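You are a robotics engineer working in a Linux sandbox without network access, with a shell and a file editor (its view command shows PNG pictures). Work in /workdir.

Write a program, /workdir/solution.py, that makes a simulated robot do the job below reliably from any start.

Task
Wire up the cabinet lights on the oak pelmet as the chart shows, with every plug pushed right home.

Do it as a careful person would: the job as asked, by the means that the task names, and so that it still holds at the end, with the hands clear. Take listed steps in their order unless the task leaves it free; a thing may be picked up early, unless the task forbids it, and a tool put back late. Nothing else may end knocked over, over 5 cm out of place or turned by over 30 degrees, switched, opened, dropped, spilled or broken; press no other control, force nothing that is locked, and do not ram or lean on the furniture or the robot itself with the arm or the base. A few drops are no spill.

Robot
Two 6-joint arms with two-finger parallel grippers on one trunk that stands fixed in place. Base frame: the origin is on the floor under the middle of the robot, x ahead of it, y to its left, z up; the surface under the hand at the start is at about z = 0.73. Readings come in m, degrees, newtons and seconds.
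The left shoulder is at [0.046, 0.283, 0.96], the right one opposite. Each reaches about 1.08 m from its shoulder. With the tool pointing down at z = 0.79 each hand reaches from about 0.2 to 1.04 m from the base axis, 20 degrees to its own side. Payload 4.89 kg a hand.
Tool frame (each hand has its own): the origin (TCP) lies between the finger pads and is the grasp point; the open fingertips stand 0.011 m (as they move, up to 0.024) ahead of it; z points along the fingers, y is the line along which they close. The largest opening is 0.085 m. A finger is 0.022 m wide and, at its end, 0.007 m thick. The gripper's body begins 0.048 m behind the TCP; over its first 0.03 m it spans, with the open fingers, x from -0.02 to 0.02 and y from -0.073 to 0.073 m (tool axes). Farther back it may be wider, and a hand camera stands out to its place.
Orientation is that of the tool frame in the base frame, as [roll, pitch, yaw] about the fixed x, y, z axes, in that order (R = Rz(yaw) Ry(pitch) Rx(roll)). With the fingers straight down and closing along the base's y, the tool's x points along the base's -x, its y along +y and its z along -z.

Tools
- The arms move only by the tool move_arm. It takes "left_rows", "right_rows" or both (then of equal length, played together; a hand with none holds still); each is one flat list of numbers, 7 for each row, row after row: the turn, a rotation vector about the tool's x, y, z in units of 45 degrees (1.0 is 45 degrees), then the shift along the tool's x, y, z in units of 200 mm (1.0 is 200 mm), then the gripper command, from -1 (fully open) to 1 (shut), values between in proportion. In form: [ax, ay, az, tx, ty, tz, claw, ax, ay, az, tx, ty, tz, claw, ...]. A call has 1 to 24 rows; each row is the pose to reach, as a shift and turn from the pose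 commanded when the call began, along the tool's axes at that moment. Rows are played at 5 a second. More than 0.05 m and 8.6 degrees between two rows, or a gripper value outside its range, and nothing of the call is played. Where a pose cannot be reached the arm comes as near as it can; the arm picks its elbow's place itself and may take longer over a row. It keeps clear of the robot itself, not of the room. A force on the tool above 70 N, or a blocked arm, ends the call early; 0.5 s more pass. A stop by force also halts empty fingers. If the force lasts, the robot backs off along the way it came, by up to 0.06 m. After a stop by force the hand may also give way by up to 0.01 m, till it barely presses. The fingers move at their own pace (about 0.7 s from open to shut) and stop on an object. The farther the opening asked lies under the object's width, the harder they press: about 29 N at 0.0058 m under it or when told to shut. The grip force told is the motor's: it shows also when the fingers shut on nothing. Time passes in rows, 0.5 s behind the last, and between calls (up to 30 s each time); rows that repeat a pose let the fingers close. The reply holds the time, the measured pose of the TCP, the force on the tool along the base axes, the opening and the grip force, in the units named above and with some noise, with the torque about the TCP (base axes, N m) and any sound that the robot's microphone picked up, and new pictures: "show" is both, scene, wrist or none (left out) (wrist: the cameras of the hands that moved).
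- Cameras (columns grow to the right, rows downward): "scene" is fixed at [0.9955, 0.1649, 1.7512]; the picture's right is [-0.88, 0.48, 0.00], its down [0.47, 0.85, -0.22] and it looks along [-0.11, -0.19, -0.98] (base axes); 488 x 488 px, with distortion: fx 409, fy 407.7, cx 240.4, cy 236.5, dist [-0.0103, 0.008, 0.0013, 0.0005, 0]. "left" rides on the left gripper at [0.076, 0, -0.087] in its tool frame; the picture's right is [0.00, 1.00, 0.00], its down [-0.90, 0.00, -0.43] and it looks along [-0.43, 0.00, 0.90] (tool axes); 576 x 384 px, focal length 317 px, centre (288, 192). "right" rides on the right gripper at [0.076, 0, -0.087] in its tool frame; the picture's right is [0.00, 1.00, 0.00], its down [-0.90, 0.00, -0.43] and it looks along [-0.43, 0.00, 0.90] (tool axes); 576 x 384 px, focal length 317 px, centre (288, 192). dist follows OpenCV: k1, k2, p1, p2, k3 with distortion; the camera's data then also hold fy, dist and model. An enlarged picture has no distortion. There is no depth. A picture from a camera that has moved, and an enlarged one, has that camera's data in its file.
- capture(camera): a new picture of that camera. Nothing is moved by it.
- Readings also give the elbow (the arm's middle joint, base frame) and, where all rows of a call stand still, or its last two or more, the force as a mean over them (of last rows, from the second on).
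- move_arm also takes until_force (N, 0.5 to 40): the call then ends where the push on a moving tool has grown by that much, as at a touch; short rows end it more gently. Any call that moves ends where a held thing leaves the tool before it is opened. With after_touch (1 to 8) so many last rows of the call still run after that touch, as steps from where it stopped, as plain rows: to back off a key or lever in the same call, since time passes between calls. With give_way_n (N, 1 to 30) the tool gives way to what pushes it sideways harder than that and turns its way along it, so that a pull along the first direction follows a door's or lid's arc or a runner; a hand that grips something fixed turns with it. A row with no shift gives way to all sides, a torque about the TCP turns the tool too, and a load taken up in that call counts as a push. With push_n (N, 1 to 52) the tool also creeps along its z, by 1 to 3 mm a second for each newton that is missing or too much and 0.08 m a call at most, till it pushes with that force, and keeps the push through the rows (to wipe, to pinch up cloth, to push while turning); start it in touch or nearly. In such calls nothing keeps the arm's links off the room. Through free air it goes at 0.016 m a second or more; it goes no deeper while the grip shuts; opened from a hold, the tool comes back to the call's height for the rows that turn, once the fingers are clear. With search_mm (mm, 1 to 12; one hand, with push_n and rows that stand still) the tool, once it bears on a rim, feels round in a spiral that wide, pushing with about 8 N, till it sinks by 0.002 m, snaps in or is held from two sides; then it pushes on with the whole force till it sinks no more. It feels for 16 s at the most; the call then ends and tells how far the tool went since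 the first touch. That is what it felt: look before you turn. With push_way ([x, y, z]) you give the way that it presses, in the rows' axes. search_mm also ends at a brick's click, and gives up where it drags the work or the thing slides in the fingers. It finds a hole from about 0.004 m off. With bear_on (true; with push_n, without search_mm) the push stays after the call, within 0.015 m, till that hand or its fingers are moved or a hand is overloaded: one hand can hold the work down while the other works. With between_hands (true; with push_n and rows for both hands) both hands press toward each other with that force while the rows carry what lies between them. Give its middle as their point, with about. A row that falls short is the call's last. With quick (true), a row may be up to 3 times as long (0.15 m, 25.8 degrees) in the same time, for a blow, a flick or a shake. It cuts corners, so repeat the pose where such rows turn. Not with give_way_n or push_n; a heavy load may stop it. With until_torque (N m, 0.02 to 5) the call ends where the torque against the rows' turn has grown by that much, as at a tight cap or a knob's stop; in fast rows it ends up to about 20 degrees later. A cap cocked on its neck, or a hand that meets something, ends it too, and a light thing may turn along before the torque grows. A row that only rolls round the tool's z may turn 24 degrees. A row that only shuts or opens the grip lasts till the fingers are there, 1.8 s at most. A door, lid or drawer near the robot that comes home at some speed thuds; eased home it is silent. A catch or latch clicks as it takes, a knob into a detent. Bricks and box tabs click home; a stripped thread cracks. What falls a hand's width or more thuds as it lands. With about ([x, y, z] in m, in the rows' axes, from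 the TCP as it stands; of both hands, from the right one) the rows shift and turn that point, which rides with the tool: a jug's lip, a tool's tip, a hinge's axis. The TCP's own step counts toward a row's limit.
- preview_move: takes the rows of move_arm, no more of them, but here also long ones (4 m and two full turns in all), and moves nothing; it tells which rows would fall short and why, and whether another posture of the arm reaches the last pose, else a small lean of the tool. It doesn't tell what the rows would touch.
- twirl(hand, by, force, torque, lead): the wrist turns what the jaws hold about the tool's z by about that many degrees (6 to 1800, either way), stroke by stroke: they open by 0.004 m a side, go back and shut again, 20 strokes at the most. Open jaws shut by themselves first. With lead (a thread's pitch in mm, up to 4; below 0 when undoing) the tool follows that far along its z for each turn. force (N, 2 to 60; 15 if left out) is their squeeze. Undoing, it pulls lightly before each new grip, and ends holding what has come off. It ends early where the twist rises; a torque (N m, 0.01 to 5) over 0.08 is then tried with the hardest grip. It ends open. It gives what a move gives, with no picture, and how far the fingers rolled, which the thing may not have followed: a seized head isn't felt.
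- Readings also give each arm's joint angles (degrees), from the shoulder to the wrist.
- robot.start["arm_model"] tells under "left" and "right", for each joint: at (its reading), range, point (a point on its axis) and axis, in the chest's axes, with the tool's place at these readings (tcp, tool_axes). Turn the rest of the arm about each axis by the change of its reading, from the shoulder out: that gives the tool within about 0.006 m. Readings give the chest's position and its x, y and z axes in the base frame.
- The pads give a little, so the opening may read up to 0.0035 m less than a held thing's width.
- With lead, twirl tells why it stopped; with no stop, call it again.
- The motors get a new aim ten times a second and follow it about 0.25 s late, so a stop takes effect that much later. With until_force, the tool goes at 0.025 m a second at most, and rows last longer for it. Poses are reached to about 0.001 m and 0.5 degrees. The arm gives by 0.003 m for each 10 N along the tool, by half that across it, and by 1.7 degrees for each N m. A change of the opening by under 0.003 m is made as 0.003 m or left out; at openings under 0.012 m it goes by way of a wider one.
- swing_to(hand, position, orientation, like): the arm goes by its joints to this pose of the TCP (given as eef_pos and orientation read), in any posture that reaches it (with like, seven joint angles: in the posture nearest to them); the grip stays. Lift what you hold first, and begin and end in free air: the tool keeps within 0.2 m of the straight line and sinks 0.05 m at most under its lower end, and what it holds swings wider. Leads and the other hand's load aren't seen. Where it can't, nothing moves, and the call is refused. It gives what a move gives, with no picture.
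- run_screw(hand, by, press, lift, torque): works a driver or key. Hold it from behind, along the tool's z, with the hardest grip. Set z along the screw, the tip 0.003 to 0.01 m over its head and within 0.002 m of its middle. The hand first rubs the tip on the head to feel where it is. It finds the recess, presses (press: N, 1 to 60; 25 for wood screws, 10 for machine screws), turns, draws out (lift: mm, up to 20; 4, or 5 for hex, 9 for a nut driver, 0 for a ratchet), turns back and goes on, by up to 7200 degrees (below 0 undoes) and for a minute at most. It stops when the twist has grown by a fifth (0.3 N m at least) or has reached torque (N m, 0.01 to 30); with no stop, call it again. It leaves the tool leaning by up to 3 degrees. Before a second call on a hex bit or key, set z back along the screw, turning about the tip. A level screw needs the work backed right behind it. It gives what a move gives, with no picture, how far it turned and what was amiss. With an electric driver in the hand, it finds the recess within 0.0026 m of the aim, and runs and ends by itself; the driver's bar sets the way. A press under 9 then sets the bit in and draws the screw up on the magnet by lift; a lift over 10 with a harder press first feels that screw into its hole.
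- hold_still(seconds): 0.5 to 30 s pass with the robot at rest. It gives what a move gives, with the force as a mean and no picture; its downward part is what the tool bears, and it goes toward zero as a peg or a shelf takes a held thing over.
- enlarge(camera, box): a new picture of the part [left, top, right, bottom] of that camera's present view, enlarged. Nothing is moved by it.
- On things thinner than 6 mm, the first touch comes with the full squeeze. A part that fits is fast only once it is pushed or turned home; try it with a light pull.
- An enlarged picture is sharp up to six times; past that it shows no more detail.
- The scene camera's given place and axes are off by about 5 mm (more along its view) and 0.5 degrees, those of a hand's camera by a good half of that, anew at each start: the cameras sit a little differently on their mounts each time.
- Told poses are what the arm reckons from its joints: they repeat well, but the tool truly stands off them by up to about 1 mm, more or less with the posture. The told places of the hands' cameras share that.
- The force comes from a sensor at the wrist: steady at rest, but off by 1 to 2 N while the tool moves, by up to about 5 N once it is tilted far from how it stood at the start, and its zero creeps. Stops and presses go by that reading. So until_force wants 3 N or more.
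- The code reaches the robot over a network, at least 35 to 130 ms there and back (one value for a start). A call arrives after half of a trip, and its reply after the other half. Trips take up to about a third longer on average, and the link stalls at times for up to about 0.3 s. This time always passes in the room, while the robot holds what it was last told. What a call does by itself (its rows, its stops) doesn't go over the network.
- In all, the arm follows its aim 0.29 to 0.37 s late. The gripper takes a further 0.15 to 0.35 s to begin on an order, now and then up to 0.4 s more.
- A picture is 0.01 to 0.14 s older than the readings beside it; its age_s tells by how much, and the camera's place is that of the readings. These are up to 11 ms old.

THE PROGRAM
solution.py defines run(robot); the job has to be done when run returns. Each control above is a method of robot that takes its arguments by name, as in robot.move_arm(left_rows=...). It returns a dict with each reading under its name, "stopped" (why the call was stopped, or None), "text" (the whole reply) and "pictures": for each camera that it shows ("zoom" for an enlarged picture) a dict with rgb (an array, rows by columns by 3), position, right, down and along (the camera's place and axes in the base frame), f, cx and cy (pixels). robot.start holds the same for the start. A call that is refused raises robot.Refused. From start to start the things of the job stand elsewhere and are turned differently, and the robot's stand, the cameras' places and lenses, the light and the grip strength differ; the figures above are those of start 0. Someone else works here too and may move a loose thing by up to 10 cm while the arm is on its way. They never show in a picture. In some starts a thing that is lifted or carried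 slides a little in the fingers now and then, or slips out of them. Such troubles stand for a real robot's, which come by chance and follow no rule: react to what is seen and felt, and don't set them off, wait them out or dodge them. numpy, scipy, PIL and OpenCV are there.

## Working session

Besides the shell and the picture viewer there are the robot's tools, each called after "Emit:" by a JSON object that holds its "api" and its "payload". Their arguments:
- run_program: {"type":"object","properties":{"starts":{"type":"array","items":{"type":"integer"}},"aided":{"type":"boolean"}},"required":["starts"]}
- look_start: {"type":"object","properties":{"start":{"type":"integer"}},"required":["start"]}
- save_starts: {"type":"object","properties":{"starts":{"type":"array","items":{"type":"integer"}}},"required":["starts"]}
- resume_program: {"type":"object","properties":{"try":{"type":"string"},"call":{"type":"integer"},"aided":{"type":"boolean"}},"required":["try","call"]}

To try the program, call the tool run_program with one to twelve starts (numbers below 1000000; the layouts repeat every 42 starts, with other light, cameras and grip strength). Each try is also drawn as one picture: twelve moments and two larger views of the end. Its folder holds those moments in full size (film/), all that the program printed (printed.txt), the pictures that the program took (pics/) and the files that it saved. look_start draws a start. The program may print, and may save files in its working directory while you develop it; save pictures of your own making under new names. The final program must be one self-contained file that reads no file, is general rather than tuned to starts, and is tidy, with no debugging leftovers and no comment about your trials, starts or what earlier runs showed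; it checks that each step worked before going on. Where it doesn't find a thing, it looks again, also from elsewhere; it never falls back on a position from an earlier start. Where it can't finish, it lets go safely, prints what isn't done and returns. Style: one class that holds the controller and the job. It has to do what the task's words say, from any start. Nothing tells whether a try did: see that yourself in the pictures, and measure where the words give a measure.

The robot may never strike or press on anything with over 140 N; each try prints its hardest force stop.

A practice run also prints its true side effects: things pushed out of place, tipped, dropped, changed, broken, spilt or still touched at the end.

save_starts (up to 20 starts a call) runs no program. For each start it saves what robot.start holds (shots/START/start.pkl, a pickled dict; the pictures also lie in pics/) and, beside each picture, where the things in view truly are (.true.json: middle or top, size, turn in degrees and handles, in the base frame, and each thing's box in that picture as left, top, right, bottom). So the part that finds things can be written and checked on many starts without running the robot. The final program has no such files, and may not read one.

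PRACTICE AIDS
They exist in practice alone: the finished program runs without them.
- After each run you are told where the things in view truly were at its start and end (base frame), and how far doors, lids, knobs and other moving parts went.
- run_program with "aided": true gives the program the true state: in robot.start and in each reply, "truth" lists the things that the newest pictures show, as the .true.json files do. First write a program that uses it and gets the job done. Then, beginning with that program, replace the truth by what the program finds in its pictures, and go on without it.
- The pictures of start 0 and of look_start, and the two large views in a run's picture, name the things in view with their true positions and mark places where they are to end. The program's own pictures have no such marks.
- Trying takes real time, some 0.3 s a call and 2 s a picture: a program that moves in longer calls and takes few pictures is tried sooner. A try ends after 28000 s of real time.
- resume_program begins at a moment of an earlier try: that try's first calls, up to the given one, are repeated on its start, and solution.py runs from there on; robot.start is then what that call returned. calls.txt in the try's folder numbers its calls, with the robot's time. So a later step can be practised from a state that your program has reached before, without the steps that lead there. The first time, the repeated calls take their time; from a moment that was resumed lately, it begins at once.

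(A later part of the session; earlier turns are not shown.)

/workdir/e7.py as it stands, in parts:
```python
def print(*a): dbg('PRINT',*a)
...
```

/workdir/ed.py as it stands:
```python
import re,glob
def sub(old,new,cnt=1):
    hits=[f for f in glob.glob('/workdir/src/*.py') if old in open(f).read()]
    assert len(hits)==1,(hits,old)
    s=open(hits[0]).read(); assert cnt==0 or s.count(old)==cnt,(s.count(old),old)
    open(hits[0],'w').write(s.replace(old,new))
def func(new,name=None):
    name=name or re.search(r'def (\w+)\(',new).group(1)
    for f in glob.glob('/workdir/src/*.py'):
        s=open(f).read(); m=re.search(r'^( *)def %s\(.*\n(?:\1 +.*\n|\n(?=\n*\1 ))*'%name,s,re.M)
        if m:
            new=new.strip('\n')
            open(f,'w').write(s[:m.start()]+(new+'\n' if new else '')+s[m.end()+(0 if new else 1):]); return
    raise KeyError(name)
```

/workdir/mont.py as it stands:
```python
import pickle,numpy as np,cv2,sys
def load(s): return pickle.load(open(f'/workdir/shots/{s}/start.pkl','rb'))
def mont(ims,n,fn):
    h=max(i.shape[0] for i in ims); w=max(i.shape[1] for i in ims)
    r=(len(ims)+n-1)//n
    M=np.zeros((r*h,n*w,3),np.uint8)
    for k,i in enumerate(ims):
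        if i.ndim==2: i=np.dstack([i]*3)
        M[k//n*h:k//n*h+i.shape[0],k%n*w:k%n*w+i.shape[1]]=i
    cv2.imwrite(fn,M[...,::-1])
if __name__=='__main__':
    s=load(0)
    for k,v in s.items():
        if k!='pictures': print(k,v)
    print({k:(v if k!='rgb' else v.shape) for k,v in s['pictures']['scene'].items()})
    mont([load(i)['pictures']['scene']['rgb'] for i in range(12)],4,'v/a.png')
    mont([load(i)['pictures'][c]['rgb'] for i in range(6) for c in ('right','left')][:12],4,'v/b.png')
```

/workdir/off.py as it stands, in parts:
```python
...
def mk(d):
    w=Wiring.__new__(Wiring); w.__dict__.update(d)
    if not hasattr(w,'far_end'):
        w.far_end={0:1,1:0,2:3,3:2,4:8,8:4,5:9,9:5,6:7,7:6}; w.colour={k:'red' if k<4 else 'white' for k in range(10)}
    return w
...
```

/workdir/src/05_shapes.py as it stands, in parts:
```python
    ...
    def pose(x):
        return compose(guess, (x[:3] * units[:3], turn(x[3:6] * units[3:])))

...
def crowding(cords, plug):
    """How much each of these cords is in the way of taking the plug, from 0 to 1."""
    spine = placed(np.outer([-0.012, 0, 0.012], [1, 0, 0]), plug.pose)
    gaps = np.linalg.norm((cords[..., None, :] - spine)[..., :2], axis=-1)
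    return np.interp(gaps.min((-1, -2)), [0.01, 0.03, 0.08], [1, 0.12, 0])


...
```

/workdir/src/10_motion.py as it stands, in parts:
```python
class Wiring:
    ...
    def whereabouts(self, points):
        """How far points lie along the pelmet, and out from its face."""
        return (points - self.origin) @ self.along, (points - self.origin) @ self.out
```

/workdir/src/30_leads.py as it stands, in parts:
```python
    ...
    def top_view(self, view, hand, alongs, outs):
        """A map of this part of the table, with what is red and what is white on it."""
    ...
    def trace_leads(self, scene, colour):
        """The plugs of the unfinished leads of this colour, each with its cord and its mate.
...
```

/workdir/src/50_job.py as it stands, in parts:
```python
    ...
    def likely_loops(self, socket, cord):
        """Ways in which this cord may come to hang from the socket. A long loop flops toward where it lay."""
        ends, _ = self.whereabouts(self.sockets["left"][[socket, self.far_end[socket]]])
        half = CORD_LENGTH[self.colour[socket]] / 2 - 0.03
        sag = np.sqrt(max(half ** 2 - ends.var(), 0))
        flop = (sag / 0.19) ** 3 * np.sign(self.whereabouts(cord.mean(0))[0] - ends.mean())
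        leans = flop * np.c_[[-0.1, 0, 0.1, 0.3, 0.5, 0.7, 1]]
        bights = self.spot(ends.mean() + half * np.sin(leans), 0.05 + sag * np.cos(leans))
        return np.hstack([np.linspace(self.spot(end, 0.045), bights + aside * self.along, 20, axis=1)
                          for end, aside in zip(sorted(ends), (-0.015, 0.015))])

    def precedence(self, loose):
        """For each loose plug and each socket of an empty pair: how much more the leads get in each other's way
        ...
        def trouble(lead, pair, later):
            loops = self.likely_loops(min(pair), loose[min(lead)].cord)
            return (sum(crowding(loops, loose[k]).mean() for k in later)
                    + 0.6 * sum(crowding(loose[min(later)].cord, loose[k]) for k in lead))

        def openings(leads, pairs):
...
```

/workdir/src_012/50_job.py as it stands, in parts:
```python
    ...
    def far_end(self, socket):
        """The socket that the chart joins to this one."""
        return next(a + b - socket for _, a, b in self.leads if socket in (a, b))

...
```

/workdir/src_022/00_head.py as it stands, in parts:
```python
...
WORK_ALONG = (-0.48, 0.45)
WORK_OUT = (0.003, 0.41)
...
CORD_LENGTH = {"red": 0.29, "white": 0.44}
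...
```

View /workdir/v/a.png

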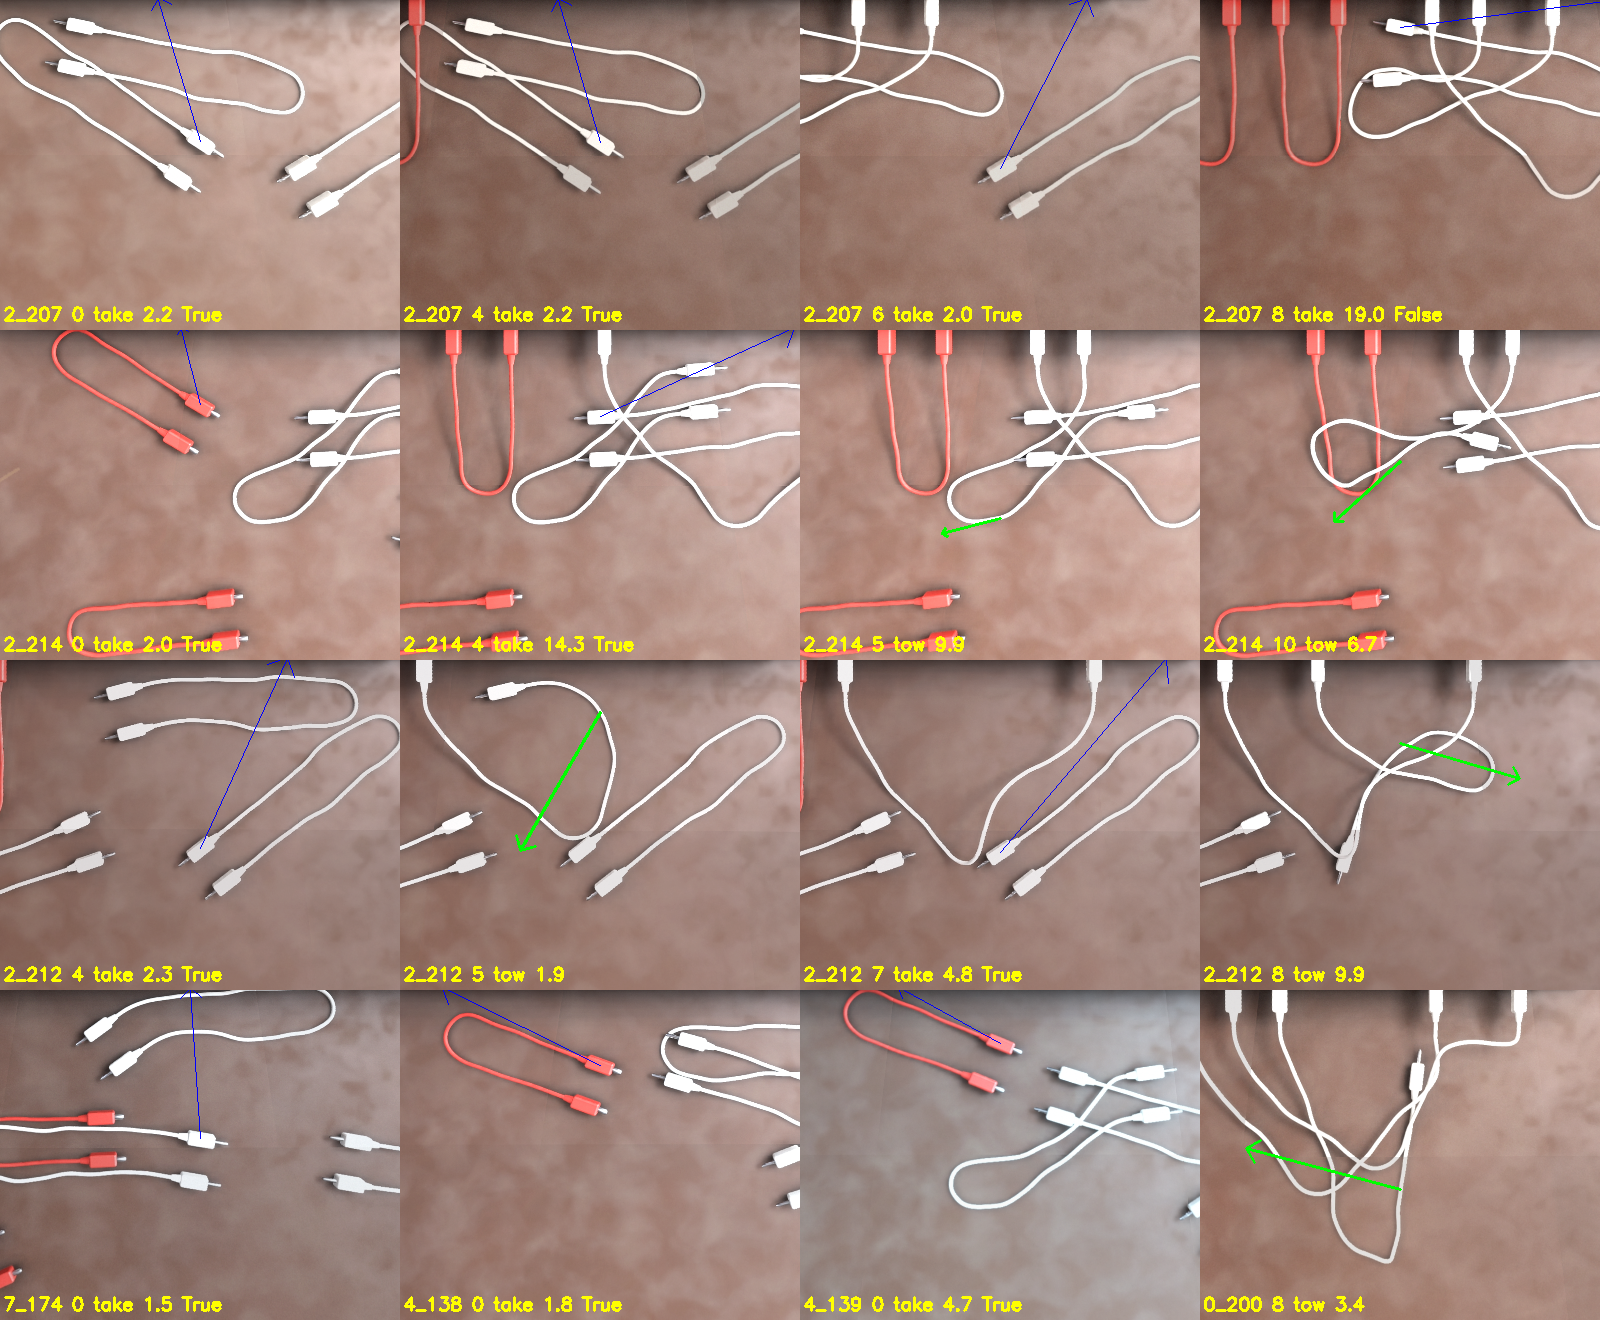

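```bash
cd /workdir && cat > p.py <<'EOF'
from ed import *
sub('''            return (sum(crowding(loops, loose[k]).mean() for k in later)
                    + 0.6 * sum(crowding(loose[min(later)].cord, loose[k]) for k in lead))
''','''            cord = loose[min(later)].cord
            crossed = (np.linalg.norm(loops[:, :, None] - cord, axis=3).min((1, 2)) < 0.02).mean()
            penned = sum(np.interp(self.whereabouts(loose[k].pose[0])[1], [0.05, 0.16], [0.5, 0]) for k in later)
            return (sum(crowding(loops, loose[k]).mean() for k in later) + crossed * penned
                    + 0.4 * sum(crowding(cord, loose[k]) for k in lead))
''')
EOF
python p.py && time python pl.py 022_start207 0 4 6 022_start214 2 022_start212 4 017_start174 0 014_start138 4 6 014_start139 4 020_start200 4 022_start246 4 014_start137 6
```

```text
022_start207 0 take 2.2 True 9.5s
022_start207 4 take 2.2 True 7.1s
022_start207 6 take 19.0 False 9.0s
022_start214 2 take 0.5 True 8.4s
022_start212 4 take 19.0 False 7.5s
017_start174 0 take 1.5 True 8.4s
014_start138 4 take 7.1 True 8.2s
014_start138 6 take 7.1 True 5.0s
014_start139 4 take 1.0 True 6.0s
020_start200 4 take 2.7 True 7.7s
022_start246 4 take 2.0 True 6.2s
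014_start137 6 take 0.4 True 6.6s
real	0m54.512s
user	1m40.459s
sys	0m3.261s
```

View /workdir/v/a.png

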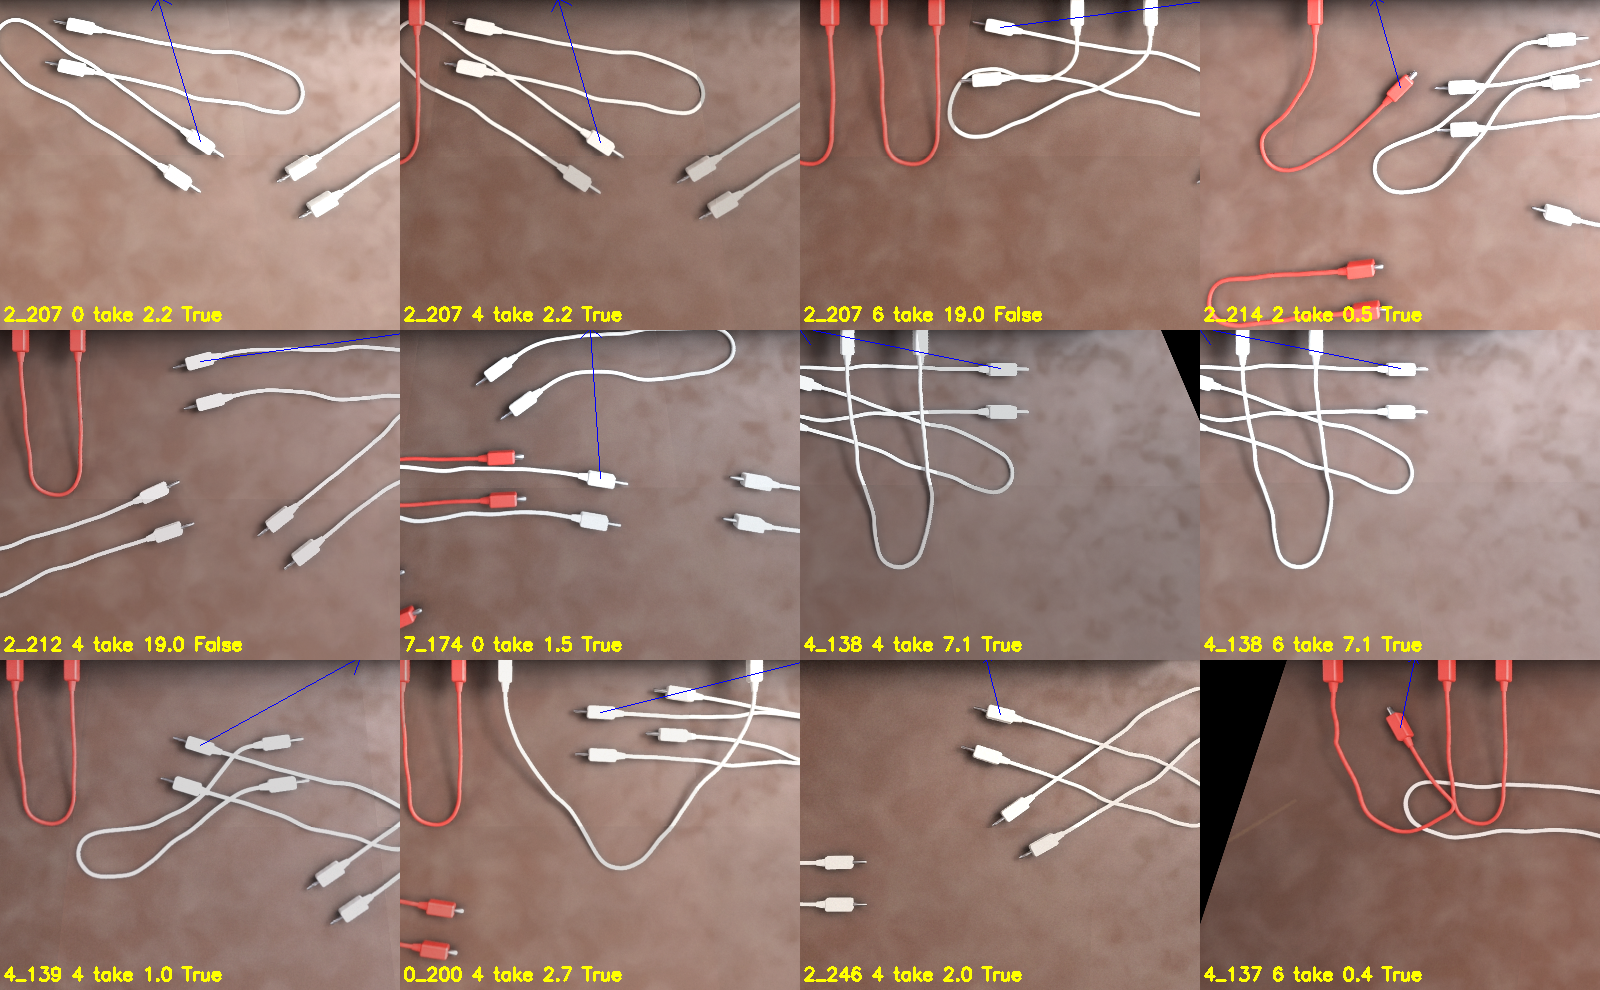

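```bash
cd /workdir && cat > ch.py <<'EOF'
from off import *
for a in sys.argv[1:]:
    if '_' in a: K,d=pickle.load(open(f'runs/{a}/log.pkl','rb')); w=mk(d); S=[k for k in K if k[0]=='survey']; r=a[-3:]; continue
    _,v,h,w.pairs,w.seated=S[int(a)]; w.handled=[]; sc=w.scene=w.top_view(v,h,WORK_ALONG,WORK_OUT)
    P=[p for c in sorted({w.colour[k] for k in w.colour.keys()-w.seated}) for p in w.trace_leads(sc,c) if p.socket is None]
    T=w.precedence(P); print(r,a)
    for k,p in enumerate(P):
        if p.mate is None or (p.mate.pose[0]-p.pose[0])@w.out>0: print('  ',p.colour,np.multiply(w.whereabouts(p.pose[0]),1e3).round(),{s:round(t,2) for (j,s),t in T.items() if j==k and s<w.far_end[s]})
EOF
python ch.py 022_start207 0 017_start174 0 014_start139 4
```

```text
207 0
   red [-161.   41.] {2: 0.32, 0: 1.9}
   red [-222.  133.] {2: 1.47, 0: 2.83}
   white [-25.  28.] {6: 1.12, 5: 1.11, 4: 0.87}
   white [ 95. 144.] {6: 0.0, 5: 0.74, 4: 1.7}
   white [194. 170.] {6: 2.13, 5: 1.83, 4: 3.5}
174 0
   red [-153.  252.] {2: 0.53, 0: 0.27}
   red [-37. 130.] {2: 0.34, 0: 0.16}
   white [-39.  42.] {6: 0.16, 5: 0.24, 4: 0.44}
   white [ 63. 151.] {6: 0.0, 5: 0.23, 4: 2.18}
   white [218. 153.] {6: 1.33, 5: 1.27, 4: 3.48}
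139 4
   white [171. 216.] {6: 3.61, 4: 3.13, 5: 2.86}
   white [42. 88.] {6: 1.57, 4: 0.0, 5: 0.27}
   white [118.  85.] {6: 1.11, 4: 0.2, 5: 0.81}
```

```bash
cd /workdir && cat > p.py <<'EOF'
from ed import *
sub('''            penned = sum(np.interp(self.whereabouts(loose[k].pose[0])[1], [0.05, 0.16], [0.5, 0]) for k in later)
            return (sum(crowding(loops, loose[k]).mean() for k in later) + crossed * penned
                    + 0.4 * sum(crowding(cord, loose[k]) for k in lead))
''','''            cost = 0.3 * sum(crowding(cord, loose[k]) for k in lead)
            for k in later:
                penned = np.interp(self.whereabouts(loose[k].pose[0])[1], [0.05, 0.15], [1, 0])  # hard to free there
                cost += (0.5 + penned) * crowding(loops, loose[k]).mean() + 0.5 * crossed * penned
            return cost
''')
EOF
python p.py && python ch.py 022_start207 0 017_start174 0 022_start214 0 020_start200 0; cat src/*.py dev_head.py e7.py > solution.py; python -c "
print([(l,252+l) for l in (39,2,4,32,33,6,30,11,12,13,36,26)])"
```

```text
207 0
   red [-161.   41.] {2: 0.33, 0: 1.16}
   red [-222.  133.] {2: 1.94, 0: 3.47}
   white [-25.  28.] {6: 0.2, 5: 0.21, 4: 0.06}
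   white [ 95. 144.] {6: 0.0, 5: 0.63, 4: 2.18}
   white [194. 170.] {6: 1.51, 5: 1.75, 4: 3.6}
174 0
   red [-153.  252.] {2: 0.46, 0: 0.11}
   red [-37. 130.] {2: 0.51, 0: 0.27}
   white [-39.  42.] {6: 0.0, 5: 0.09, 4: 0.15}
   white [ 63. 151.] {6: 0.51, 5: 0.82, 4: 3.26}
   white [218. 153.] {6: 1.15, 5: 1.38, 4: 3.84}
214 0
   red [-94. 270.] {2: 3.11, 0: 0.71}
   red [-114.   77.] {2: 0.48, 0: 0.0}
   white [106.  42.] {6: 0.12, 5: 0.14, 4: 0.81}
   white [114. 176.] {6: 2.96, 5: 1.02, 4: 1.91}
   white [ 7. 89.] {6: 2.69, 5: 0.0, 4: 0.17}
200 0
   red [-101.  250.] {2: 3.14, 0: 0.77}
   red [-85.  61.] {2: 0.11, 0: 0.0}
   white [60. 55.] {6: 1.68, 5: 0.0, 4: 0.07}
   white [139.  37.] {6: 2.31, 5: 1.88, 4: 0.63}
   white [117. 129.] {6: 3.38, 5: 1.06, 4: 0.54}
[(39, 291), (2, 254), (4, 256), (32, 284), (33, 285), (6, 258), (30, 282), (11, 263), (12, 264), (13, 265), (36, 288), (26, 278)]
```

```bash
cd /workdir && cat > st7.py <<'EOF'
from off import *
E=pickle.load(open('firsts.pkl','rb')); L=pickle.load(open('loops.pkl','rb'))
far={0:1,1:0,2:3,3:2,4:8,8:4,5:9,9:5,6:7,7:6}
for a in (0,2,4,5,6):
    D=[]
    for e in E:
        if min(e['k'],far[e['k']])!=a: continue
        l=[o for o in L if o[0]==e['r'] and o[2]==a and o[4]<90]
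        if not l: continue
        mid=np.array([(e['row'][a]+e['row'][far[a]])/2,.05]); ap=l[0][5][len(l[0][5])//2]-mid; b=e['cord'][len(e['cord'])//2]-mid
        D.append((np.arctan2(*b),np.clip(np.arctan2(*ap),-1.2,1.2),np.linalg.norm(b)/(CORD_LENGTH[e['c']]/2)))
    D=np.array(D); s=f'{a} rms {np.sqrt((D[:,1]**2).mean()):.2f}'
    for p in (0,1,2,3):
        x=D[:,0]/np.maximum(D[:,2],1)**p; k=x@D[:,1]/(x@x); s+=f' | p{p} k {k:.2f} res {np.sqrt(((k*x-D[:,1])**2).mean()):.2f}'
    print(s)
EOF
python st7.py
```

```text
0 rms 0.33 | p0 k 0.12 res 0.30 | p1 k 0.17 res 0.29 | p2 k 0.21 res 0.28 | p3 k 0.22 res 0.28
2 rms 0.24 | p0 k 0.04 res 0.23 | p1 k 0.05 res 0.24 | p2 k 0.05 res 0.24 | p3 k 0.04 res 0.24
4 rms 0.34 | p0 k 0.12 res 0.31 | p1 k 0.15 res 0.30 | p2 k 0.17 res 0.30 | p3 k 0.18 res 0.30
5 rms 0.09 | p0 k 0.05 res 0.07 | p1 k 0.05 res 0.07 | p2 k 0.06 res 0.07 | p3 k 0.06 res 0.07
6 rms 0.52 | p0 k 0.31 res 0.36 | p1 k 0.35 res 0.34 | p2 k 0.37 res 0.33 | p3 k 0.38 res 0.33
```

```bash
cd /workdir && cat > p.py <<'EOF'
from ed import *
sub('''        flop = (sag / 0.19) ** 3 * np.sign(self.whereabouts(cord.mean(0))[0] - ends.mean())
        leans = flop * np.c_[[-0.1, 0, 0.1, 0.3, 0.5, 0.7, 1]]
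''','''        lay = np.subtract(self.whereabouts(cord[len(cord) // 2]), (ends.mean(), 0.05))
        pull = 0.4 * np.arctan2(*lay) * min(1.2 * half / np.linalg.norm(lay), 1) ** 2
        leans = (sag / 0.19) ** 3 * (pull + np.linspace(-0.5, 0.5, 7)[:, None])
''')
sub('''            cost = 0.3 * sum(crowding(cord, loose[k]) for k in lead)
''','''            cost = 0.3 * sum(crowding(cord, loose[k]) for k in lead) + 2 * crossed * np.ptp(loops, axis=0).max()
''')
EOF
python p.py && python ch.py 022_start207 0 022_start214 0; cat src/*.py dev_head.py e7.py > solution.py
```

```text
207 0
   red [-161.   41.] {2: 0.38, 0: 1.22}
   red [-222.  133.] {2: 1.89, 0: 3.55}
   white [-25.  28.] {6: 0.16, 5: 0.03, 4: 0.0}
   white [ 95. 144.] {6: 0.25, 5: 0.46, 4: 2.36}
   white [194. 170.] {6: 1.7, 5: 1.71, 4: 3.7}
214 0
   red [-94. 270.] {2: 3.32, 0: 0.74}
   red [-114.   77.] {2: 0.27, 0: 0.02}
   white [106.  42.] {6: 0.13, 5: 0.28, 4: 0.66}
   white [114. 176.] {6: 3.75, 5: 1.2, 4: 2.32}
   white [ 7. 89.] {6: 2.78, 5: 0.0, 4: 0.15}
```

Emit:
{"api": "run_program", "payload": {"starts": [291,254,256,284,285,258,282,263,264,265,288,278]}}

```text
start 291: the program ran to its end; ended at 948 s after 494 calls; force stops 0; side effects: none; picture: runs/026_start291/film.png
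truly, at the start (base frame, m): red supply lead middle [0.776, -0.281, 0.733]; red supply plug middle [0.791, -0.187, 0.736], turned 102.0 degrees; red supply plug middle [0.749, -0.19, 0.736], turned 81.0 degrees; red supply lead middle [0.669, -0.224, 0.733]; red supply plug middle [0.699, -0.133, 0.736], turned 92.0 degrees; red supply plug middle [0.657, -0.129, 0.736], turned 71.0 degrees; white lamp lead middle [0.705, 0.006, 0.732]; white lamp plug middle [0.795, 0.105, 0.736], turned 65.0 degrees; white lamp plug middle [0.76, 0.128, 0.736], turned 55.0 degrees; white lamp lead middle [0.735, 0.348, 0.732]; white lamp plug middle [0.822, 0.246, 0.736], turned 127.0 degrees; white lamp plug middle [0.786, 0.224, 0.736], turned 123.0 degrees; white lamp lead middle [0.691, 0.13, 0.732]; white lamp plug middle [0.685, -0.004, 0.736], turned 86.0 degrees; white lamp plug middle [0.643, 0.004, 0.736], turned 80.0 degrees; oak oil bottle middle [0.787, -0.523, 0.783], turned 90.0 degrees
truly, at the end (base frame, m): red supply lead middle [0.72, -0.182, 0.746]; red supply plug middle [0.628, -0.148, 0.76], turned 6.0 degrees; red supply plug middle [0.628, -0.21, 0.76], turned -10.0 degrees; red supply lead middle [0.706, -0.096, 0.746]; red supply plug middle [0.628, -0.102, 0.76], turned 53.0 degrees; red supply plug middle [0.628, -0.048, 0.76], turned -87.0 degrees; white lamp lead middle [0.754, 0.106, 0.741]; white lamp plug middle [0.626, 0.153, 0.76], turned 42.0 degrees; white lamp plug middle [0.626, 0.084, 0.76], turned 44.0 degrees; white lamp lead middle [0.671, 0.208, 0.752]; white lamp plug middle [0.626, 0.311, 0.76], turned -167.0 degrees; white lamp plug middle [0.626, 0.04, 0.76], turned -167.0 degrees; white lamp lead middle [0.74, 0.128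, 0.745]; white lamp plug middle [0.626, -0.004, 0.76], turned -161.0 degrees; white lamp plug middle [0.626, 0.232, 0.76], turned 90.0 degrees; wiring chart middle [0.386, 0.011, 0.863], turned 89.0 degrees

start 254: the program ran to its end; ended at 838 s after 445 calls; force stops 0; side effects: none; picture: runs/026_start254/film.png
truly, at the start (base frame, m): red supply lead middle [0.753, -0.395, 0.733]; red supply plug middle [0.741, -0.3, 0.736], turned 117.0 degrees; red supply plug middle [0.702, -0.314, 0.736], turned 97.0 degrees; red supply lead middle [0.699, -0.162, 0.733]; red supply plug middle [0.676, -0.07, 0.736], turned 124.0 degrees; red supply plug middle [0.639, -0.089, 0.736], turned 104.0 degrees; white lamp lead middle [0.79, -0.145, 0.732]; white lamp plug middle [0.768, -0.013, 0.736], turned 117.0 degrees; white lamp plug middle [0.728, -0.026, 0.736], turned 107.0 degrees; white lamp lead middle [0.692, 0.211, 0.732]; white lamp plug middle [0.79, 0.119, 0.736], turned 134.0 degrees; white lamp plug middle [0.757, 0.094, 0.736], turned 129.0 degrees; white lamp lead middle [0.609, 0.15, 0.732]; white lamp plug middle [0.64, 0.024, 0.736], turned 98.0 degrees; white lamp plug middle [0.599, 0.014, 0.736], turned 115.0 degrees; oak oil bottle middle [0.737, -0.573, 0.783], turned 90.0 degrees
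truly, at the end (base frame, m): red supply lead middle [0.669, -0.233, 0.746]; red supply plug middle [0.578, -0.198, 0.76], turned -95.0 degrees; red supply plug middle [0.578, -0.26, 0.76], turned -22.0 degrees; red supply lead middle [0.67, -0.126, 0.746]; red supply plug middle [0.578, -0.098, 0.76], turned 32.0 degrees; red supply plug middle [0.578, -0.152, 0.76], turned -8.0 degrees; white lamp lead middle [0.694, 0.063, 0.744]; white lamp plug middle [0.576, 0.182, 0.76], turned -26.0 degrees; white lamp plug middle [0.576, -0.054, 0.76], turned -31.0 degrees; white lamp lead middle [0.703, 0.092, 0.741]; white lamp plug middle [0.576, 0.034, 0.76], turned -161.0 degrees; white lamp plug middle [0.576, 0.103, 0.76], turned -130.0 degrees; white lamp lead middle [0.624, 0.161, 0.744]; white lamp plug middle [0.576, 0.261, 0.76], turned -128.0 degrees; white lamp plug middle [0.576, -0.01, 0.76], turned -137.0 degrees; wiring chart middle [0.33, -0.012, 0.863], turned 89.0 degrees

start 256: the program ran to its end; ended at 1132 s after 546 calls; force stops 0; side effects: none; picture: runs/026_start256/film.png
truly, at the start (base frame, m): red supply lead middle [0.967, -0.252, 0.733]; red supply plug middle [0.977, -0.157, 0.736], turned 105.0 degrees; red supply plug middle [0.935, -0.163, 0.736], turned 84.0 degrees; red supply lead middle [0.713, -0.274, 0.733]; red supply plug middle [0.779, -0.205, 0.736], turned 67.0 degrees; red supply plug middle [0.743, -0.183, 0.736], turned 46.0 degrees; white lamp lead middle [0.794, -0.067, 0.736]; white lamp plug middle [0.749, 0.042, 0.736], turned 115.0 degrees; white lamp plug middle [0.707, 0.038, 0.736], turned 118.0 degrees; white lamp lead middle [0.895, 0.164, 0.732]; white lamp plug middle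 [0.88, 0.031, 0.736], turned 81.0 degrees; white lamp plug middle [0.84, 0.042, 0.736], turned 76.0 degrees; white lamp lead middle [0.758, 0.068, 0.732]; white lamp plug middle [0.796, -0.063, 0.736], turned -124.0 degrees; white lamp plug middle [0.754, -0.065, 0.736], turned -49.0 degrees; wiring chart middle [0.429, -0.081, 0.863], turned 88.0 degrees
truly, at the end (base frame, m): red supply lead middle [0.77, -0.28, 0.746]; red supply plug middle [0.678, -0.248, 0.76], turned 0.0 degrees; red supply plug middle [0.678, -0.31, 0.76], turned 70.0 degrees; red supply lead middle [0.77, -0.176, 0.746]; red supply plug middle [0.678, -0.148, 0.76], turned -6.0 degrees; red supply plug middle [0.678, -0.202, 0.76], turned -39.0 degrees; white lamp lead middle [0.765, 0.085, 0.748]; white lamp plug middle [0.676, 0.053, 0.76], turned -75.0 degrees; white lamp plug middle [0.676, -0.016, 0.759], turned -6.0 degrees; white lamp lead middle [0.794, 0.019, 0.744]; white lamp plug middle [0.676, -0.104, 0.76], turned -166.0 degrees; white lamp plug middle [0.676, 0.132, 0.76], turned 158.0 degrees; white lamp lead middle [0.725, 0.105, 0.743]; white lamp plug middle [0.676, -0.06, 0.76], turned 142.0 degrees; white lamp plug middle [0.676, 0.211, 0.76], turned -107.0 degrees; wiring chart middle [0.429, -0.081, 0.863], turned 88.0 degrees

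start 284: the program ran to its end; ended at 868 s after 462 calls; force stops 0; side effects: none; picture: runs/026_start284/film.png
truly, at the start (base frame, m): red supply lead middle [0.821, -0.165, 0.733]; red supply plug middle [0.856, -0.076, 0.736], turned 89.0 degrees; red supply plug middle [0.814, -0.07, 0.736], turned 68.0 degrees; red supply lead middle [0.675, -0.134, 0.733]; red supply plug middle [0.664, -0.04, 0.736], turned 117.0 degrees; red supply plug middle [0.624, -0.054, 0.736], turned 97.0 degrees; white lamp lead middle [0.715, 0.016, 0.732]; white lamp plug middle [0.735, 0.149, 0.736], turned 99.0 degrees; white lamp plug middle [0.693, 0.149, 0.736], turned 89.0 degrees; white lamp lead middle [0.645, 0.292, 0.732]; white lamp plug middle [0.642, 0.158, 0.736], turned 74.0 degrees; white lamp plug middle [0.601, 0.165, 0.736], turned 74.0 degrees; white lamp lead middle [0.645, 0.22, 0.734]; white lamp plug middle [0.662, 0.088, 0.736], turned 92.0 degrees; white lamp plug middle [0.619, 0.087, 0.736], turned 96.0 degrees; oak oil bottle middle [0.737, -0.523, 0.783], turned 90.0 degrees
truly, at the end (base frame, m): red supply lead middle [0.67, -0.076, 0.746]; red supply plug middle [0.578, -0.048, 0.76], turned -78.0 degrees; red supply plug middle [0.578, -0.102, 0.76], turned 6.0 degrees; red supply lead middle [0.67, -0.179, 0.746]; red supply plug middle [0.578, -0.148, 0.76], turned -53.0 degrees; red supply plug middle [0.578, -0.21, 0.76], turned 10.0 degrees; white lamp lead middle [0.706, 0.104, 0.743]; white lamp plug middle [0.576, 0.153, 0.76], turned -18.0 degrees; white lamp plug middle [0.576, 0.084, 0.76], turned 0.0 degrees; white lamp lead middle [0.69, 0.122, 0.742]; white lamp plug middle [0.576, -0.004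, 0.76], turned 125.0 degrees; white lamp plug middle [0.576, 0.232, 0.76], turned -152.0 degrees; white lamp lead middle [0.688, 0.167, 0.743]; white lamp plug middle [0.576, 0.04, 0.76], turned -168.0 degrees; white lamp plug middle [0.576, 0.311, 0.76], turned -119.0 degrees; wiring chart middle [0.317, -0.007, 0.863], turned 90.0 degrees

start 285: the program ran to its end; ended at 927 s after 483 calls; force stops 0; side effects: none; picture: runs/026_start285/film.png
truly, at the start (base frame, m): red supply lead middle [0.781, -0.456, 0.733]; red supply plug middle [0.752, -0.366, 0.736], turned 128.0 degrees; red supply plug middle [0.716, -0.387, 0.736], turned 108.0 degrees; red supply lead middle [0.657, -0.337, 0.733]; red supply plug middle [0.649, -0.242, 0.736], turned 116.0 degrees; red supply plug middle [0.609, -0.255, 0.736], turned 95.0 degrees; white lamp lead middle [0.726, -0.158, 0.732]; white lamp plug middle [0.8, -0.046, 0.736], turned 74.0 degrees; white lamp plug middle [0.762, -0.029, 0.736], turned 64.0 degrees; white lamp lead middle [0.759, 0.184, 0.733]; white lamp plug middle [0.821, 0.065, 0.736], turned 145.0 degrees; white lamp plug middle [0.781, 0.051, 0.736], turned -103.0 degrees; white lamp lead middle [0.705, 0.111, 0.733]; white lamp plug middle [0.646, -0.009, 0.736], turned -47.0 degrees; white lamp plug middle [0.61, 0.014, 0.736], turned -7.0 degrees; wiring chart middle [0.331, -0.129, 0.863], turned 90.0 degrees
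truly, at the end (base frame, m): red supply lead middle [0.67, -0.331, 0.746]; red supply plug middle [0.578, -0.298, 0.76], turned -32.0 degrees; red supply plug middle [0.578, -0.36, 0.76], turned -66.0 degrees; red supply lead middle [0.646, -0.258, 0.745]; red supply plug middle [0.578, -0.252, 0.76], turned -160.0 degrees; red supply plug middle [0.578, -0.198, 0.76], turned -85.0 degrees; white lamp lead middle [0.706, -0.042, 0.742]; white lamp plug middle [0.576, 0.003, 0.76], turned -41.0 degrees; white lamp plug middle [0.576, -0.066, 0.76], turned -19.0 degrees; white lamp lead middle [0.694, -0.03, 0.744]; white lamp plug middle [0.576, -0.154, 0.76], turned 139.0 degrees; white lamp plug middle [0.576, 0.082, 0.76], turned -155.0 degrees; white lamp lead middle [0.688, 0.026, 0.742]; white lamp plug middle [0.576, -0.11, 0.76], turned 172.0 degrees; white lamp plug middle [0.576, 0.161, 0.76], turned 142.0 degrees; wiring chart middle [0.331, -0.129, 0.863], turned 90.0 degrees

start 258: the program ran to its end; ended at 870 s after 457 calls; force stops 0; side effects: none; picture: runs/026_start258/film.png
truly, at the start (base frame, m): red supply lead middle [0.923, -0.248, 0.733]; red supply plug middle [0.905, -0.155, 0.736], turned 122.0 degrees; red supply plug middle [0.866, -0.172, 0.736], turned 101.0 degrees; red supply lead middle [0.77, -0.147, 0.733]; red supply plug middle [0.787, -0.053, 0.736], turned 99.0 degrees; red supply plug middle [0.745, -0.055, 0.736], turned 79.0 degrees; white lamp lead middle [0.78, -0.09, 0.733]; white lamp plug middle [0.809, 0.039, 0.736], turned 54.0 degrees; white lamp plug middle [0.767, 0.046, 0.736], turned 92.0 degrees; white lamp lead middle [0.813, 0.323, 0.732]; white lamp plug middle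 [0.81, 0.189, 0.736], turned 86.0 degrees; white lamp plug middle [0.769, 0.196, 0.736], turned 81.0 degrees; white lamp lead middle [0.642, 0.076, 0.732]; white lamp plug middle [0.693, -0.036, 0.736], turned 111.0 degrees; white lamp plug middle [0.659, -0.06, 0.736], turned 178.0 degrees; wiring chart middle [0.4, -0.023, 0.863], turned 92.0 degrees
truly, at the end (base frame, m): red supply lead middle [0.72, -0.23, 0.746]; red supply plug middle [0.628, -0.198, 0.76], turned -68.0 degrees; red supply plug middle [0.628, -0.26, 0.76], turned -2.0 degrees; red supply lead middle [0.718, -0.127, 0.746]; red supply plug middle [0.628, -0.098, 0.76], turned 9.0 degrees; red supply plug middle [0.628, -0.152, 0.76], turned -7.0 degrees; white lamp lead middle [0.739, 0.125, 0.743]; white lamp plug middle [0.626, 0.261, 0.76], turned -31.0 degrees; white lamp plug middle [0.626, -0.01, 0.76], turned -35.0 degrees; white lamp lead middle [0.745, 0.066, 0.743]; white lamp plug middle [0.626, -0.054, 0.76], turned -170.0 degrees; white lamp plug middle [0.626, 0.182, 0.76], turned -146.0 degrees; white lamp lead middle [0.721, 0.112, 0.742]; white lamp plug middle [0.626, 0.034, 0.76], turned -97.0 degrees; white lamp plug middle [0.626, 0.103, 0.76], turned -93.0 degrees; wiring chart middle [0.4, -0.023, 0.863], turned 92.0 degrees

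start 282: the program ran to its end; ended at 982 s after 479 calls; force stops 0; side effects: none; picture: runs/026_start282/film.png
truly, at the start (base frame, m): red supply lead middle [0.819, -0.243, 0.733]; red supply plug middle [0.842, -0.151, 0.736], turned 96.0 degrees; red supply plug middle [0.8, -0.15, 0.736], turned 76.0 degrees; red supply lead middle [0.616, -0.296, 0.733]; red supply plug middle [0.637, -0.203, 0.736], turned 98.0 degrees; red supply plug middle [0.595, -0.204, 0.736], turned 77.0 degrees; white lamp lead middle [0.7, -0.049, 0.732]; white lamp plug middle [0.745, 0.07, 0.736], turned 65.0 degrees; white lamp plug middle [0.707, 0.088, 0.736], turned 55.0 degrees; white lamp lead middle [0.78, 0.281, 0.732]; white lamp plug middle [0.817, 0.151, 0.736], turned 103.0 degrees; white lamp plug middle [0.775, 0.146, 0.736], turned 98.0 degrees; white lamp lead middle [0.627, 0.085, 0.732]; white lamp plug middle [0.67, -0.038, 0.736], turned 97.0 degrees; white lamp plug middle [0.631, -0.052, 0.736], turned 117.0 degrees; oak oil bottle middle [0.737, -0.573, 0.783], turned 90.0 degrees
truly, at the end (base frame, m): red supply lead middle [0.67, -0.23, 0.746]; red supply plug middle [0.578, -0.198, 0.76], turned -75.0 degrees; red supply plug middle [0.578, -0.26, 0.76], turned -7.0 degrees; red supply lead middle [0.67, -0.125, 0.746]; red supply plug middle [0.578, -0.098, 0.76], turned -59.0 degrees; red supply plug middle [0.578, -0.152, 0.76], turned -74.0 degrees; white lamp lead middle [0.675, 0.064, 0.747]; white lamp plug middle [0.576, 0.182, 0.76], turned 114.0 degrees; white lamp plug middle [0.576, -0.054, 0.76], turned 135.0 degrees; white lamp lead middle [0.706, 0.084, 0.744]; white lamp plug middle [0.576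, 0.034, 0.759], turned -172.0 degrees; white lamp plug middle [0.576, 0.103, 0.76], turned 152.0 degrees; white lamp lead middle [0.689, 0.123, 0.74]; white lamp plug middle [0.576, -0.01, 0.76], turned 156.0 degrees; white lamp plug middle [0.576, 0.261, 0.76], turned -108.0 degrees; wiring chart middle [0.33, -0.009, 0.863], turned 91.0 degrees

start 263: the program ran to its end; ended at 986 s after 496 calls; force stops 0; side effects: none; picture: runs/026_start263/film.png
truly, at the start (base frame, m): red supply lead middle [0.723, -0.35, 0.733]; red supply plug middle [0.69, -0.261, 0.736], turned 131.0 degrees; red supply plug middle [0.655, -0.284, 0.736], turned 110.0 degrees; red supply lead middle [0.63, -0.145, 0.733]; red supply plug middle [0.664, -0.056, 0.736], turned 90.0 degrees; red supply plug middle [0.622, -0.051, 0.736], turned 69.0 degrees; white lamp lead middle [0.716, -0.058, 0.732]; white lamp plug middle [0.75, 0.068, 0.736], turned 72.0 degrees; white lamp plug middle [0.71, 0.079, 0.736], turned 69.0 degrees; white lamp lead middle [0.668, 0.476, 0.732]; white lamp plug middle [0.64, 0.345, 0.736], turned 70.0 degrees; white lamp plug middle [0.601, 0.36, 0.736], turned 70.0 degrees; white lamp lead middle [0.65, 0.291, 0.732]; white lamp plug middle [0.639, 0.165, 0.736], turned 80.0 degrees; white lamp plug middle [0.597, 0.164, 0.736], turned 111.0 degrees; wiring chart middle [0.328, -0.013, 0.863], turned 89.0 degrees
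truly, at the end (base frame, m): red supply lead middle [0.67, -0.18, 0.746]; red supply plug middle [0.578, -0.148, 0.76], turned -44.0 degrees; red supply plug middle [0.578, -0.21, 0.76], turned -7.0 degrees; red supply lead middle [0.67, -0.076, 0.746]; red supply plug middle [0.578, -0.048, 0.76], turned -16.0 degrees; red supply plug middle [0.578, -0.102, 0.76], turned 2.0 degrees; white lamp lead middle [0.706, 0.116, 0.741]; white lamp plug middle [0.576, 0.153, 0.76], turned -44.0 degrees; white lamp plug middle [0.576, 0.084, 0.76], turned 17.0 degrees; white lamp lead middle [0.688, 0.177, 0.748]; white lamp plug middle [0.576, 0.311, 0.76], turned 59.0 degrees; white lamp plug middle [0.576, 0.04, 0.76], turned -2.0 degrees; white lamp lead middle [0.692, 0.103, 0.744]; white lamp plug middle [0.576, -0.004, 0.76], turned 152.0 degrees; white lamp plug middle [0.576, 0.232, 0.76], turned -71.0 degrees; wiring chart middle [0.328, -0.013, 0.863], turned 89.0 degrees

start 264: the program ran to its end; ended at 1299 s after 645 calls; force stops 0; side effects: none; picture: runs/026_start264/film.png
truly, at the start (base frame, m): red supply lead middle [0.62, -0.435, 0.733]; red supply plug middle [0.676, -0.358, 0.736], turned 74.0 degrees; red supply plug middle [0.638, -0.342, 0.736], turned 54.0 degrees; red supply lead middle [0.68, -0.197, 0.733]; red supply plug middle [0.732, -0.116, 0.736], turned 78.0 degrees; red supply plug middle [0.692, -0.102, 0.736], turned 57.0 degrees; white lamp lead middle [0.679, 0.06, 0.733]; white lamp plug middle [0.699, 0.192, 0.736], turned 95.0 degrees; white lamp plug middle [0.657, 0.193, 0.736], turned 120.0 degrees; white lamp lead middle [0.76, 0.215, 0.733]; white lamp plug middle [0.824, 0.097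, 0.736], turned 74.0 degrees; white lamp plug middle [0.784, 0.082, 0.736], turned 112.0 degrees; white lamp lead middle [0.73, 0.106, 0.732]; white lamp plug middle [0.709, -0.027, 0.736], turned 167.0 degrees; white lamp plug middle [0.668, -0.013, 0.736], turned 131.0 degrees; oak oil bottle middle [0.787, -0.573, 0.783], turned 90.0 degrees
truly, at the end (base frame, m): red supply lead middle [0.72, -0.126, 0.747]; red supply plug middle [0.628, -0.098, 0.76], turned -170.0 degrees; red supply plug middle [0.628, -0.152, 0.76], turned -137.0 degrees; red supply lead middle [0.661, -0.266, 0.75]; red supply plug middle [0.628, -0.198, 0.76], turned -174.0 degrees; red supply plug middle [0.628, -0.26, 0.76], turned 90.0 degrees; white lamp lead middle [0.69, 0.007, 0.74]; white lamp plug middle [0.626, 0.103, 0.76], turned -94.0 degrees; white lamp plug middle [0.626, 0.034, 0.76], turned -93.0 degrees; white lamp lead middle [0.745, 0.066, 0.744]; white lamp plug middle [0.626, -0.054, 0.76], turned -176.0 degrees; white lamp plug middle [0.626, 0.182, 0.76], turned -81.0 degrees; white lamp lead middle [0.718, 0.132, 0.741]; white lamp plug middle [0.626, -0.01, 0.76], turned -171.0 degrees; white lamp plug middle [0.626, 0.261, 0.76], turned -134.0 degrees; wiring chart middle [0.391, 0.016, 0.863], turned 89.0 degrees

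start 265: the program ran to its end; ended at 1127 s after 574 calls; force stops 0; side effects: none; picture: runs/026_start265/film.png
truly, at the start (base frame, m): red supply lead middle [0.566, -0.405, 0.733]; red supply plug middle [0.636, -0.341, 0.736], turned 63.0 degrees; red supply plug middle [0.602, -0.317, 0.736], turned 42.0 degrees; red supply lead middle [0.607, -0.145, 0.733]; red supply plug middle [0.66, -0.068, 0.736], turned 45.0 degrees; red supply plug middle [0.622, -0.05, 0.736], turned -72.0 degrees; white lamp lead middle [0.73, -0.01, 0.735]; white lamp plug middle [0.692, 0.106, 0.736], turned 90.0 degrees; white lamp plug middle [0.65, 0.1, 0.736], turned 112.0 degrees; white lamp lead middle [0.725, 0.271, 0.733]; white lamp plug middle [0.817, 0.173, 0.736], turned 131.0 degrees; white lamp plug middle [0.782, 0.149, 0.736], turned 125.0 degrees; white lamp lead middle [0.712, 0.14, 0.733]; white lamp plug middle [0.693, 0.007, 0.736], turned -128.0 degrees; white lamp plug middle [0.653, 0.02, 0.736], turned -165.0 degrees; wiring chart middle [0.334, 0.01, 0.863], turned 89.0 degrees
truly, at the end (base frame, m): red supply lead middle [0.67, -0.229, 0.746]; red supply plug middle [0.578, -0.198, 0.76], turned -13.0 degrees; red supply plug middle [0.578, -0.26, 0.76], turned -6.0 degrees; red supply lead middle [0.67, -0.125, 0.745]; red supply plug middle [0.578, -0.098, 0.759], turned 5.0 degrees; red supply plug middle [0.578, -0.152, 0.76], turned -87.0 degrees; white lamp lead middle [0.654, 0.138, 0.747]; white lamp plug middle [0.576, -0.01, 0.76], turned -18.0 degrees; white lamp plug middle [0.576, 0.261, 0.76], turned 30.0 degrees; white lamp lead middle [0.698, 0.102, 0.743]; white lamp plug middle [0.576, 0.034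, 0.76], turned 133.0 degrees; white lamp plug middle [0.576, 0.103, 0.76], turned -104.0 degrees; white lamp lead middle [0.694, 0.056, 0.745]; white lamp plug middle [0.576, -0.054, 0.76], turned 120.0 degrees; white lamp plug middle [0.576, 0.182, 0.76], turned -172.0 degrees; wiring chart middle [0.334, 0.01, 0.863], turned 89.0 degrees

start 288: the program ran to its end; ended at 875 s after 468 calls; force stops 0; side effects: none; picture: runs/026_start288/film.png
truly, at the start (base frame, m): red supply lead middle [0.446, 0.286, 0.733]; red supply plug middle [0.472, 0.194, 0.736], turned -155.0 degrees; red supply plug middle [0.509, 0.215, 0.736], turned -61.0 degrees; red supply lead middle [0.626, 0.222, 0.733]; red supply plug middle [0.612, 0.127, 0.736], turned -78.0 degrees; red supply plug middle [0.654, 0.131, 0.736], turned -99.0 degrees; white lamp lead middle [0.509, 0.175, 0.732]; white lamp plug middle [0.489, 0.042, 0.736], turned -70.0 degrees; white lamp plug middle [0.531, 0.043, 0.736], turned -91.0 degrees; white lamp lead middle [0.639, -0.252, 0.734]; white lamp plug middle [0.547, -0.156, 0.736], turned -60.0 degrees; white lamp plug middle [0.582, -0.128, 0.736], turned -54.0 degrees; white lamp lead middle [0.617, -0.233, 0.732]; white lamp plug middle [0.639, -0.1, 0.736], turned 82.0 degrees; white lamp plug middle [0.679, -0.113, 0.736], turned -73.0 degrees
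truly, at the end (base frame, m): red supply lead middle [0.636, 0.233, 0.749]; red supply plug middle [0.722, 0.198, 0.76], turned 0.0 degrees; red supply plug middle [0.722, 0.26, 0.76], turned 20.0 degrees; red supply lead middle [0.63, 0.125, 0.746]; red supply plug middle [0.722, 0.098, 0.76], turned -166.0 degrees; red supply plug middle [0.722, 0.152, 0.76], turned -164.0 degrees; white lamp lead middle [0.611, -0.122, 0.746]; white lamp plug middle [0.724, -0.261, 0.76], turned 16.0 degrees; white lamp plug middle [0.724, 0.01, 0.76], turned -167.0 degrees; white lamp lead middle [0.603, -0.092, 0.747]; white lamp plug middle [0.724, -0.034, 0.76], turned -154.0 degrees; white lamp plug middle [0.724, -0.103, 0.76], turned 165.0 degrees; white lamp lead middle [0.608, -0.08, 0.741]; white lamp plug middle [0.724, 0.054, 0.76], turned -37.0 degrees; white lamp plug middle [0.724, -0.182, 0.76], turned -6.0 degrees

start 278: the program ran to its end; ended at 843 s after 440 calls; force stops 0; side effects: none; picture: runs/026_start278/film.png
truly, at the start (base frame, m): red supply lead middle [0.7, -0.268, 0.733]; red supply plug middle [0.733, -0.179, 0.736], turned 90.0 degrees; red supply plug middle [0.692, -0.173, 0.736], turned 69.0 degrees; red supply lead middle [0.664, -0.086, 0.733]; red supply plug middle [0.663, 0.01, 0.736], turned 111.0 degrees; red supply plug middle [0.623, 0.0, 0.736], turned 90.0 degrees; white lamp lead middle [0.721, 0.02, 0.732]; white lamp plug middle [0.758, 0.149, 0.736], turned 92.0 degrees; white lamp plug middle [0.717, 0.154, 0.736], turned 82.0 degrees; white lamp lead middle [0.835, 0.381, 0.732]; white lamp plug middle [0.793, 0.254, 0.736], turned 69.0 degrees; white lamp plug middle [0.756, 0.273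, 0.736], turned 64.0 degrees; white lamp lead middle [0.614, 0.25, 0.732]; white lamp plug middle [0.646, 0.123, 0.736], turned 97.0 degrees; white lamp plug middle [0.605, 0.113, 0.736], turned 111.0 degrees; oak oil bottle middle [0.737, -0.473, 0.783], turned 90.0 degrees
truly, at the end (base frame, m): red supply lead middle [0.669, -0.136, 0.745]; red supply plug middle [0.578, -0.098, 0.76], turned -8.0 degrees; red supply plug middle [0.578, -0.16, 0.76], turned -111.0 degrees; red supply lead middle [0.67, -0.027, 0.746]; red supply plug middle [0.578, 0.002, 0.76], turned 76.0 degrees; red supply plug middle [0.578, -0.052, 0.76], turned 74.0 degrees; white lamp lead middle [0.706, 0.156, 0.741]; white lamp plug middle [0.576, 0.203, 0.76], turned 26.0 degrees; white lamp plug middle [0.576, 0.134, 0.76], turned -25.0 degrees; white lamp lead middle [0.695, 0.165, 0.744]; white lamp plug middle [0.576, 0.046, 0.76], turned -118.0 degrees; white lamp plug middle [0.576, 0.282, 0.76], turned -150.0 degrees; white lamp lead middle [0.662, 0.223, 0.743]; white lamp plug middle [0.576, 0.361, 0.76], turned 173.0 degrees; white lamp plug middle [0.576, 0.09, 0.76], turned 158.0 degrees; wiring chart middle [0.33, 0.123, 0.863], turned 93.0 degrees
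```

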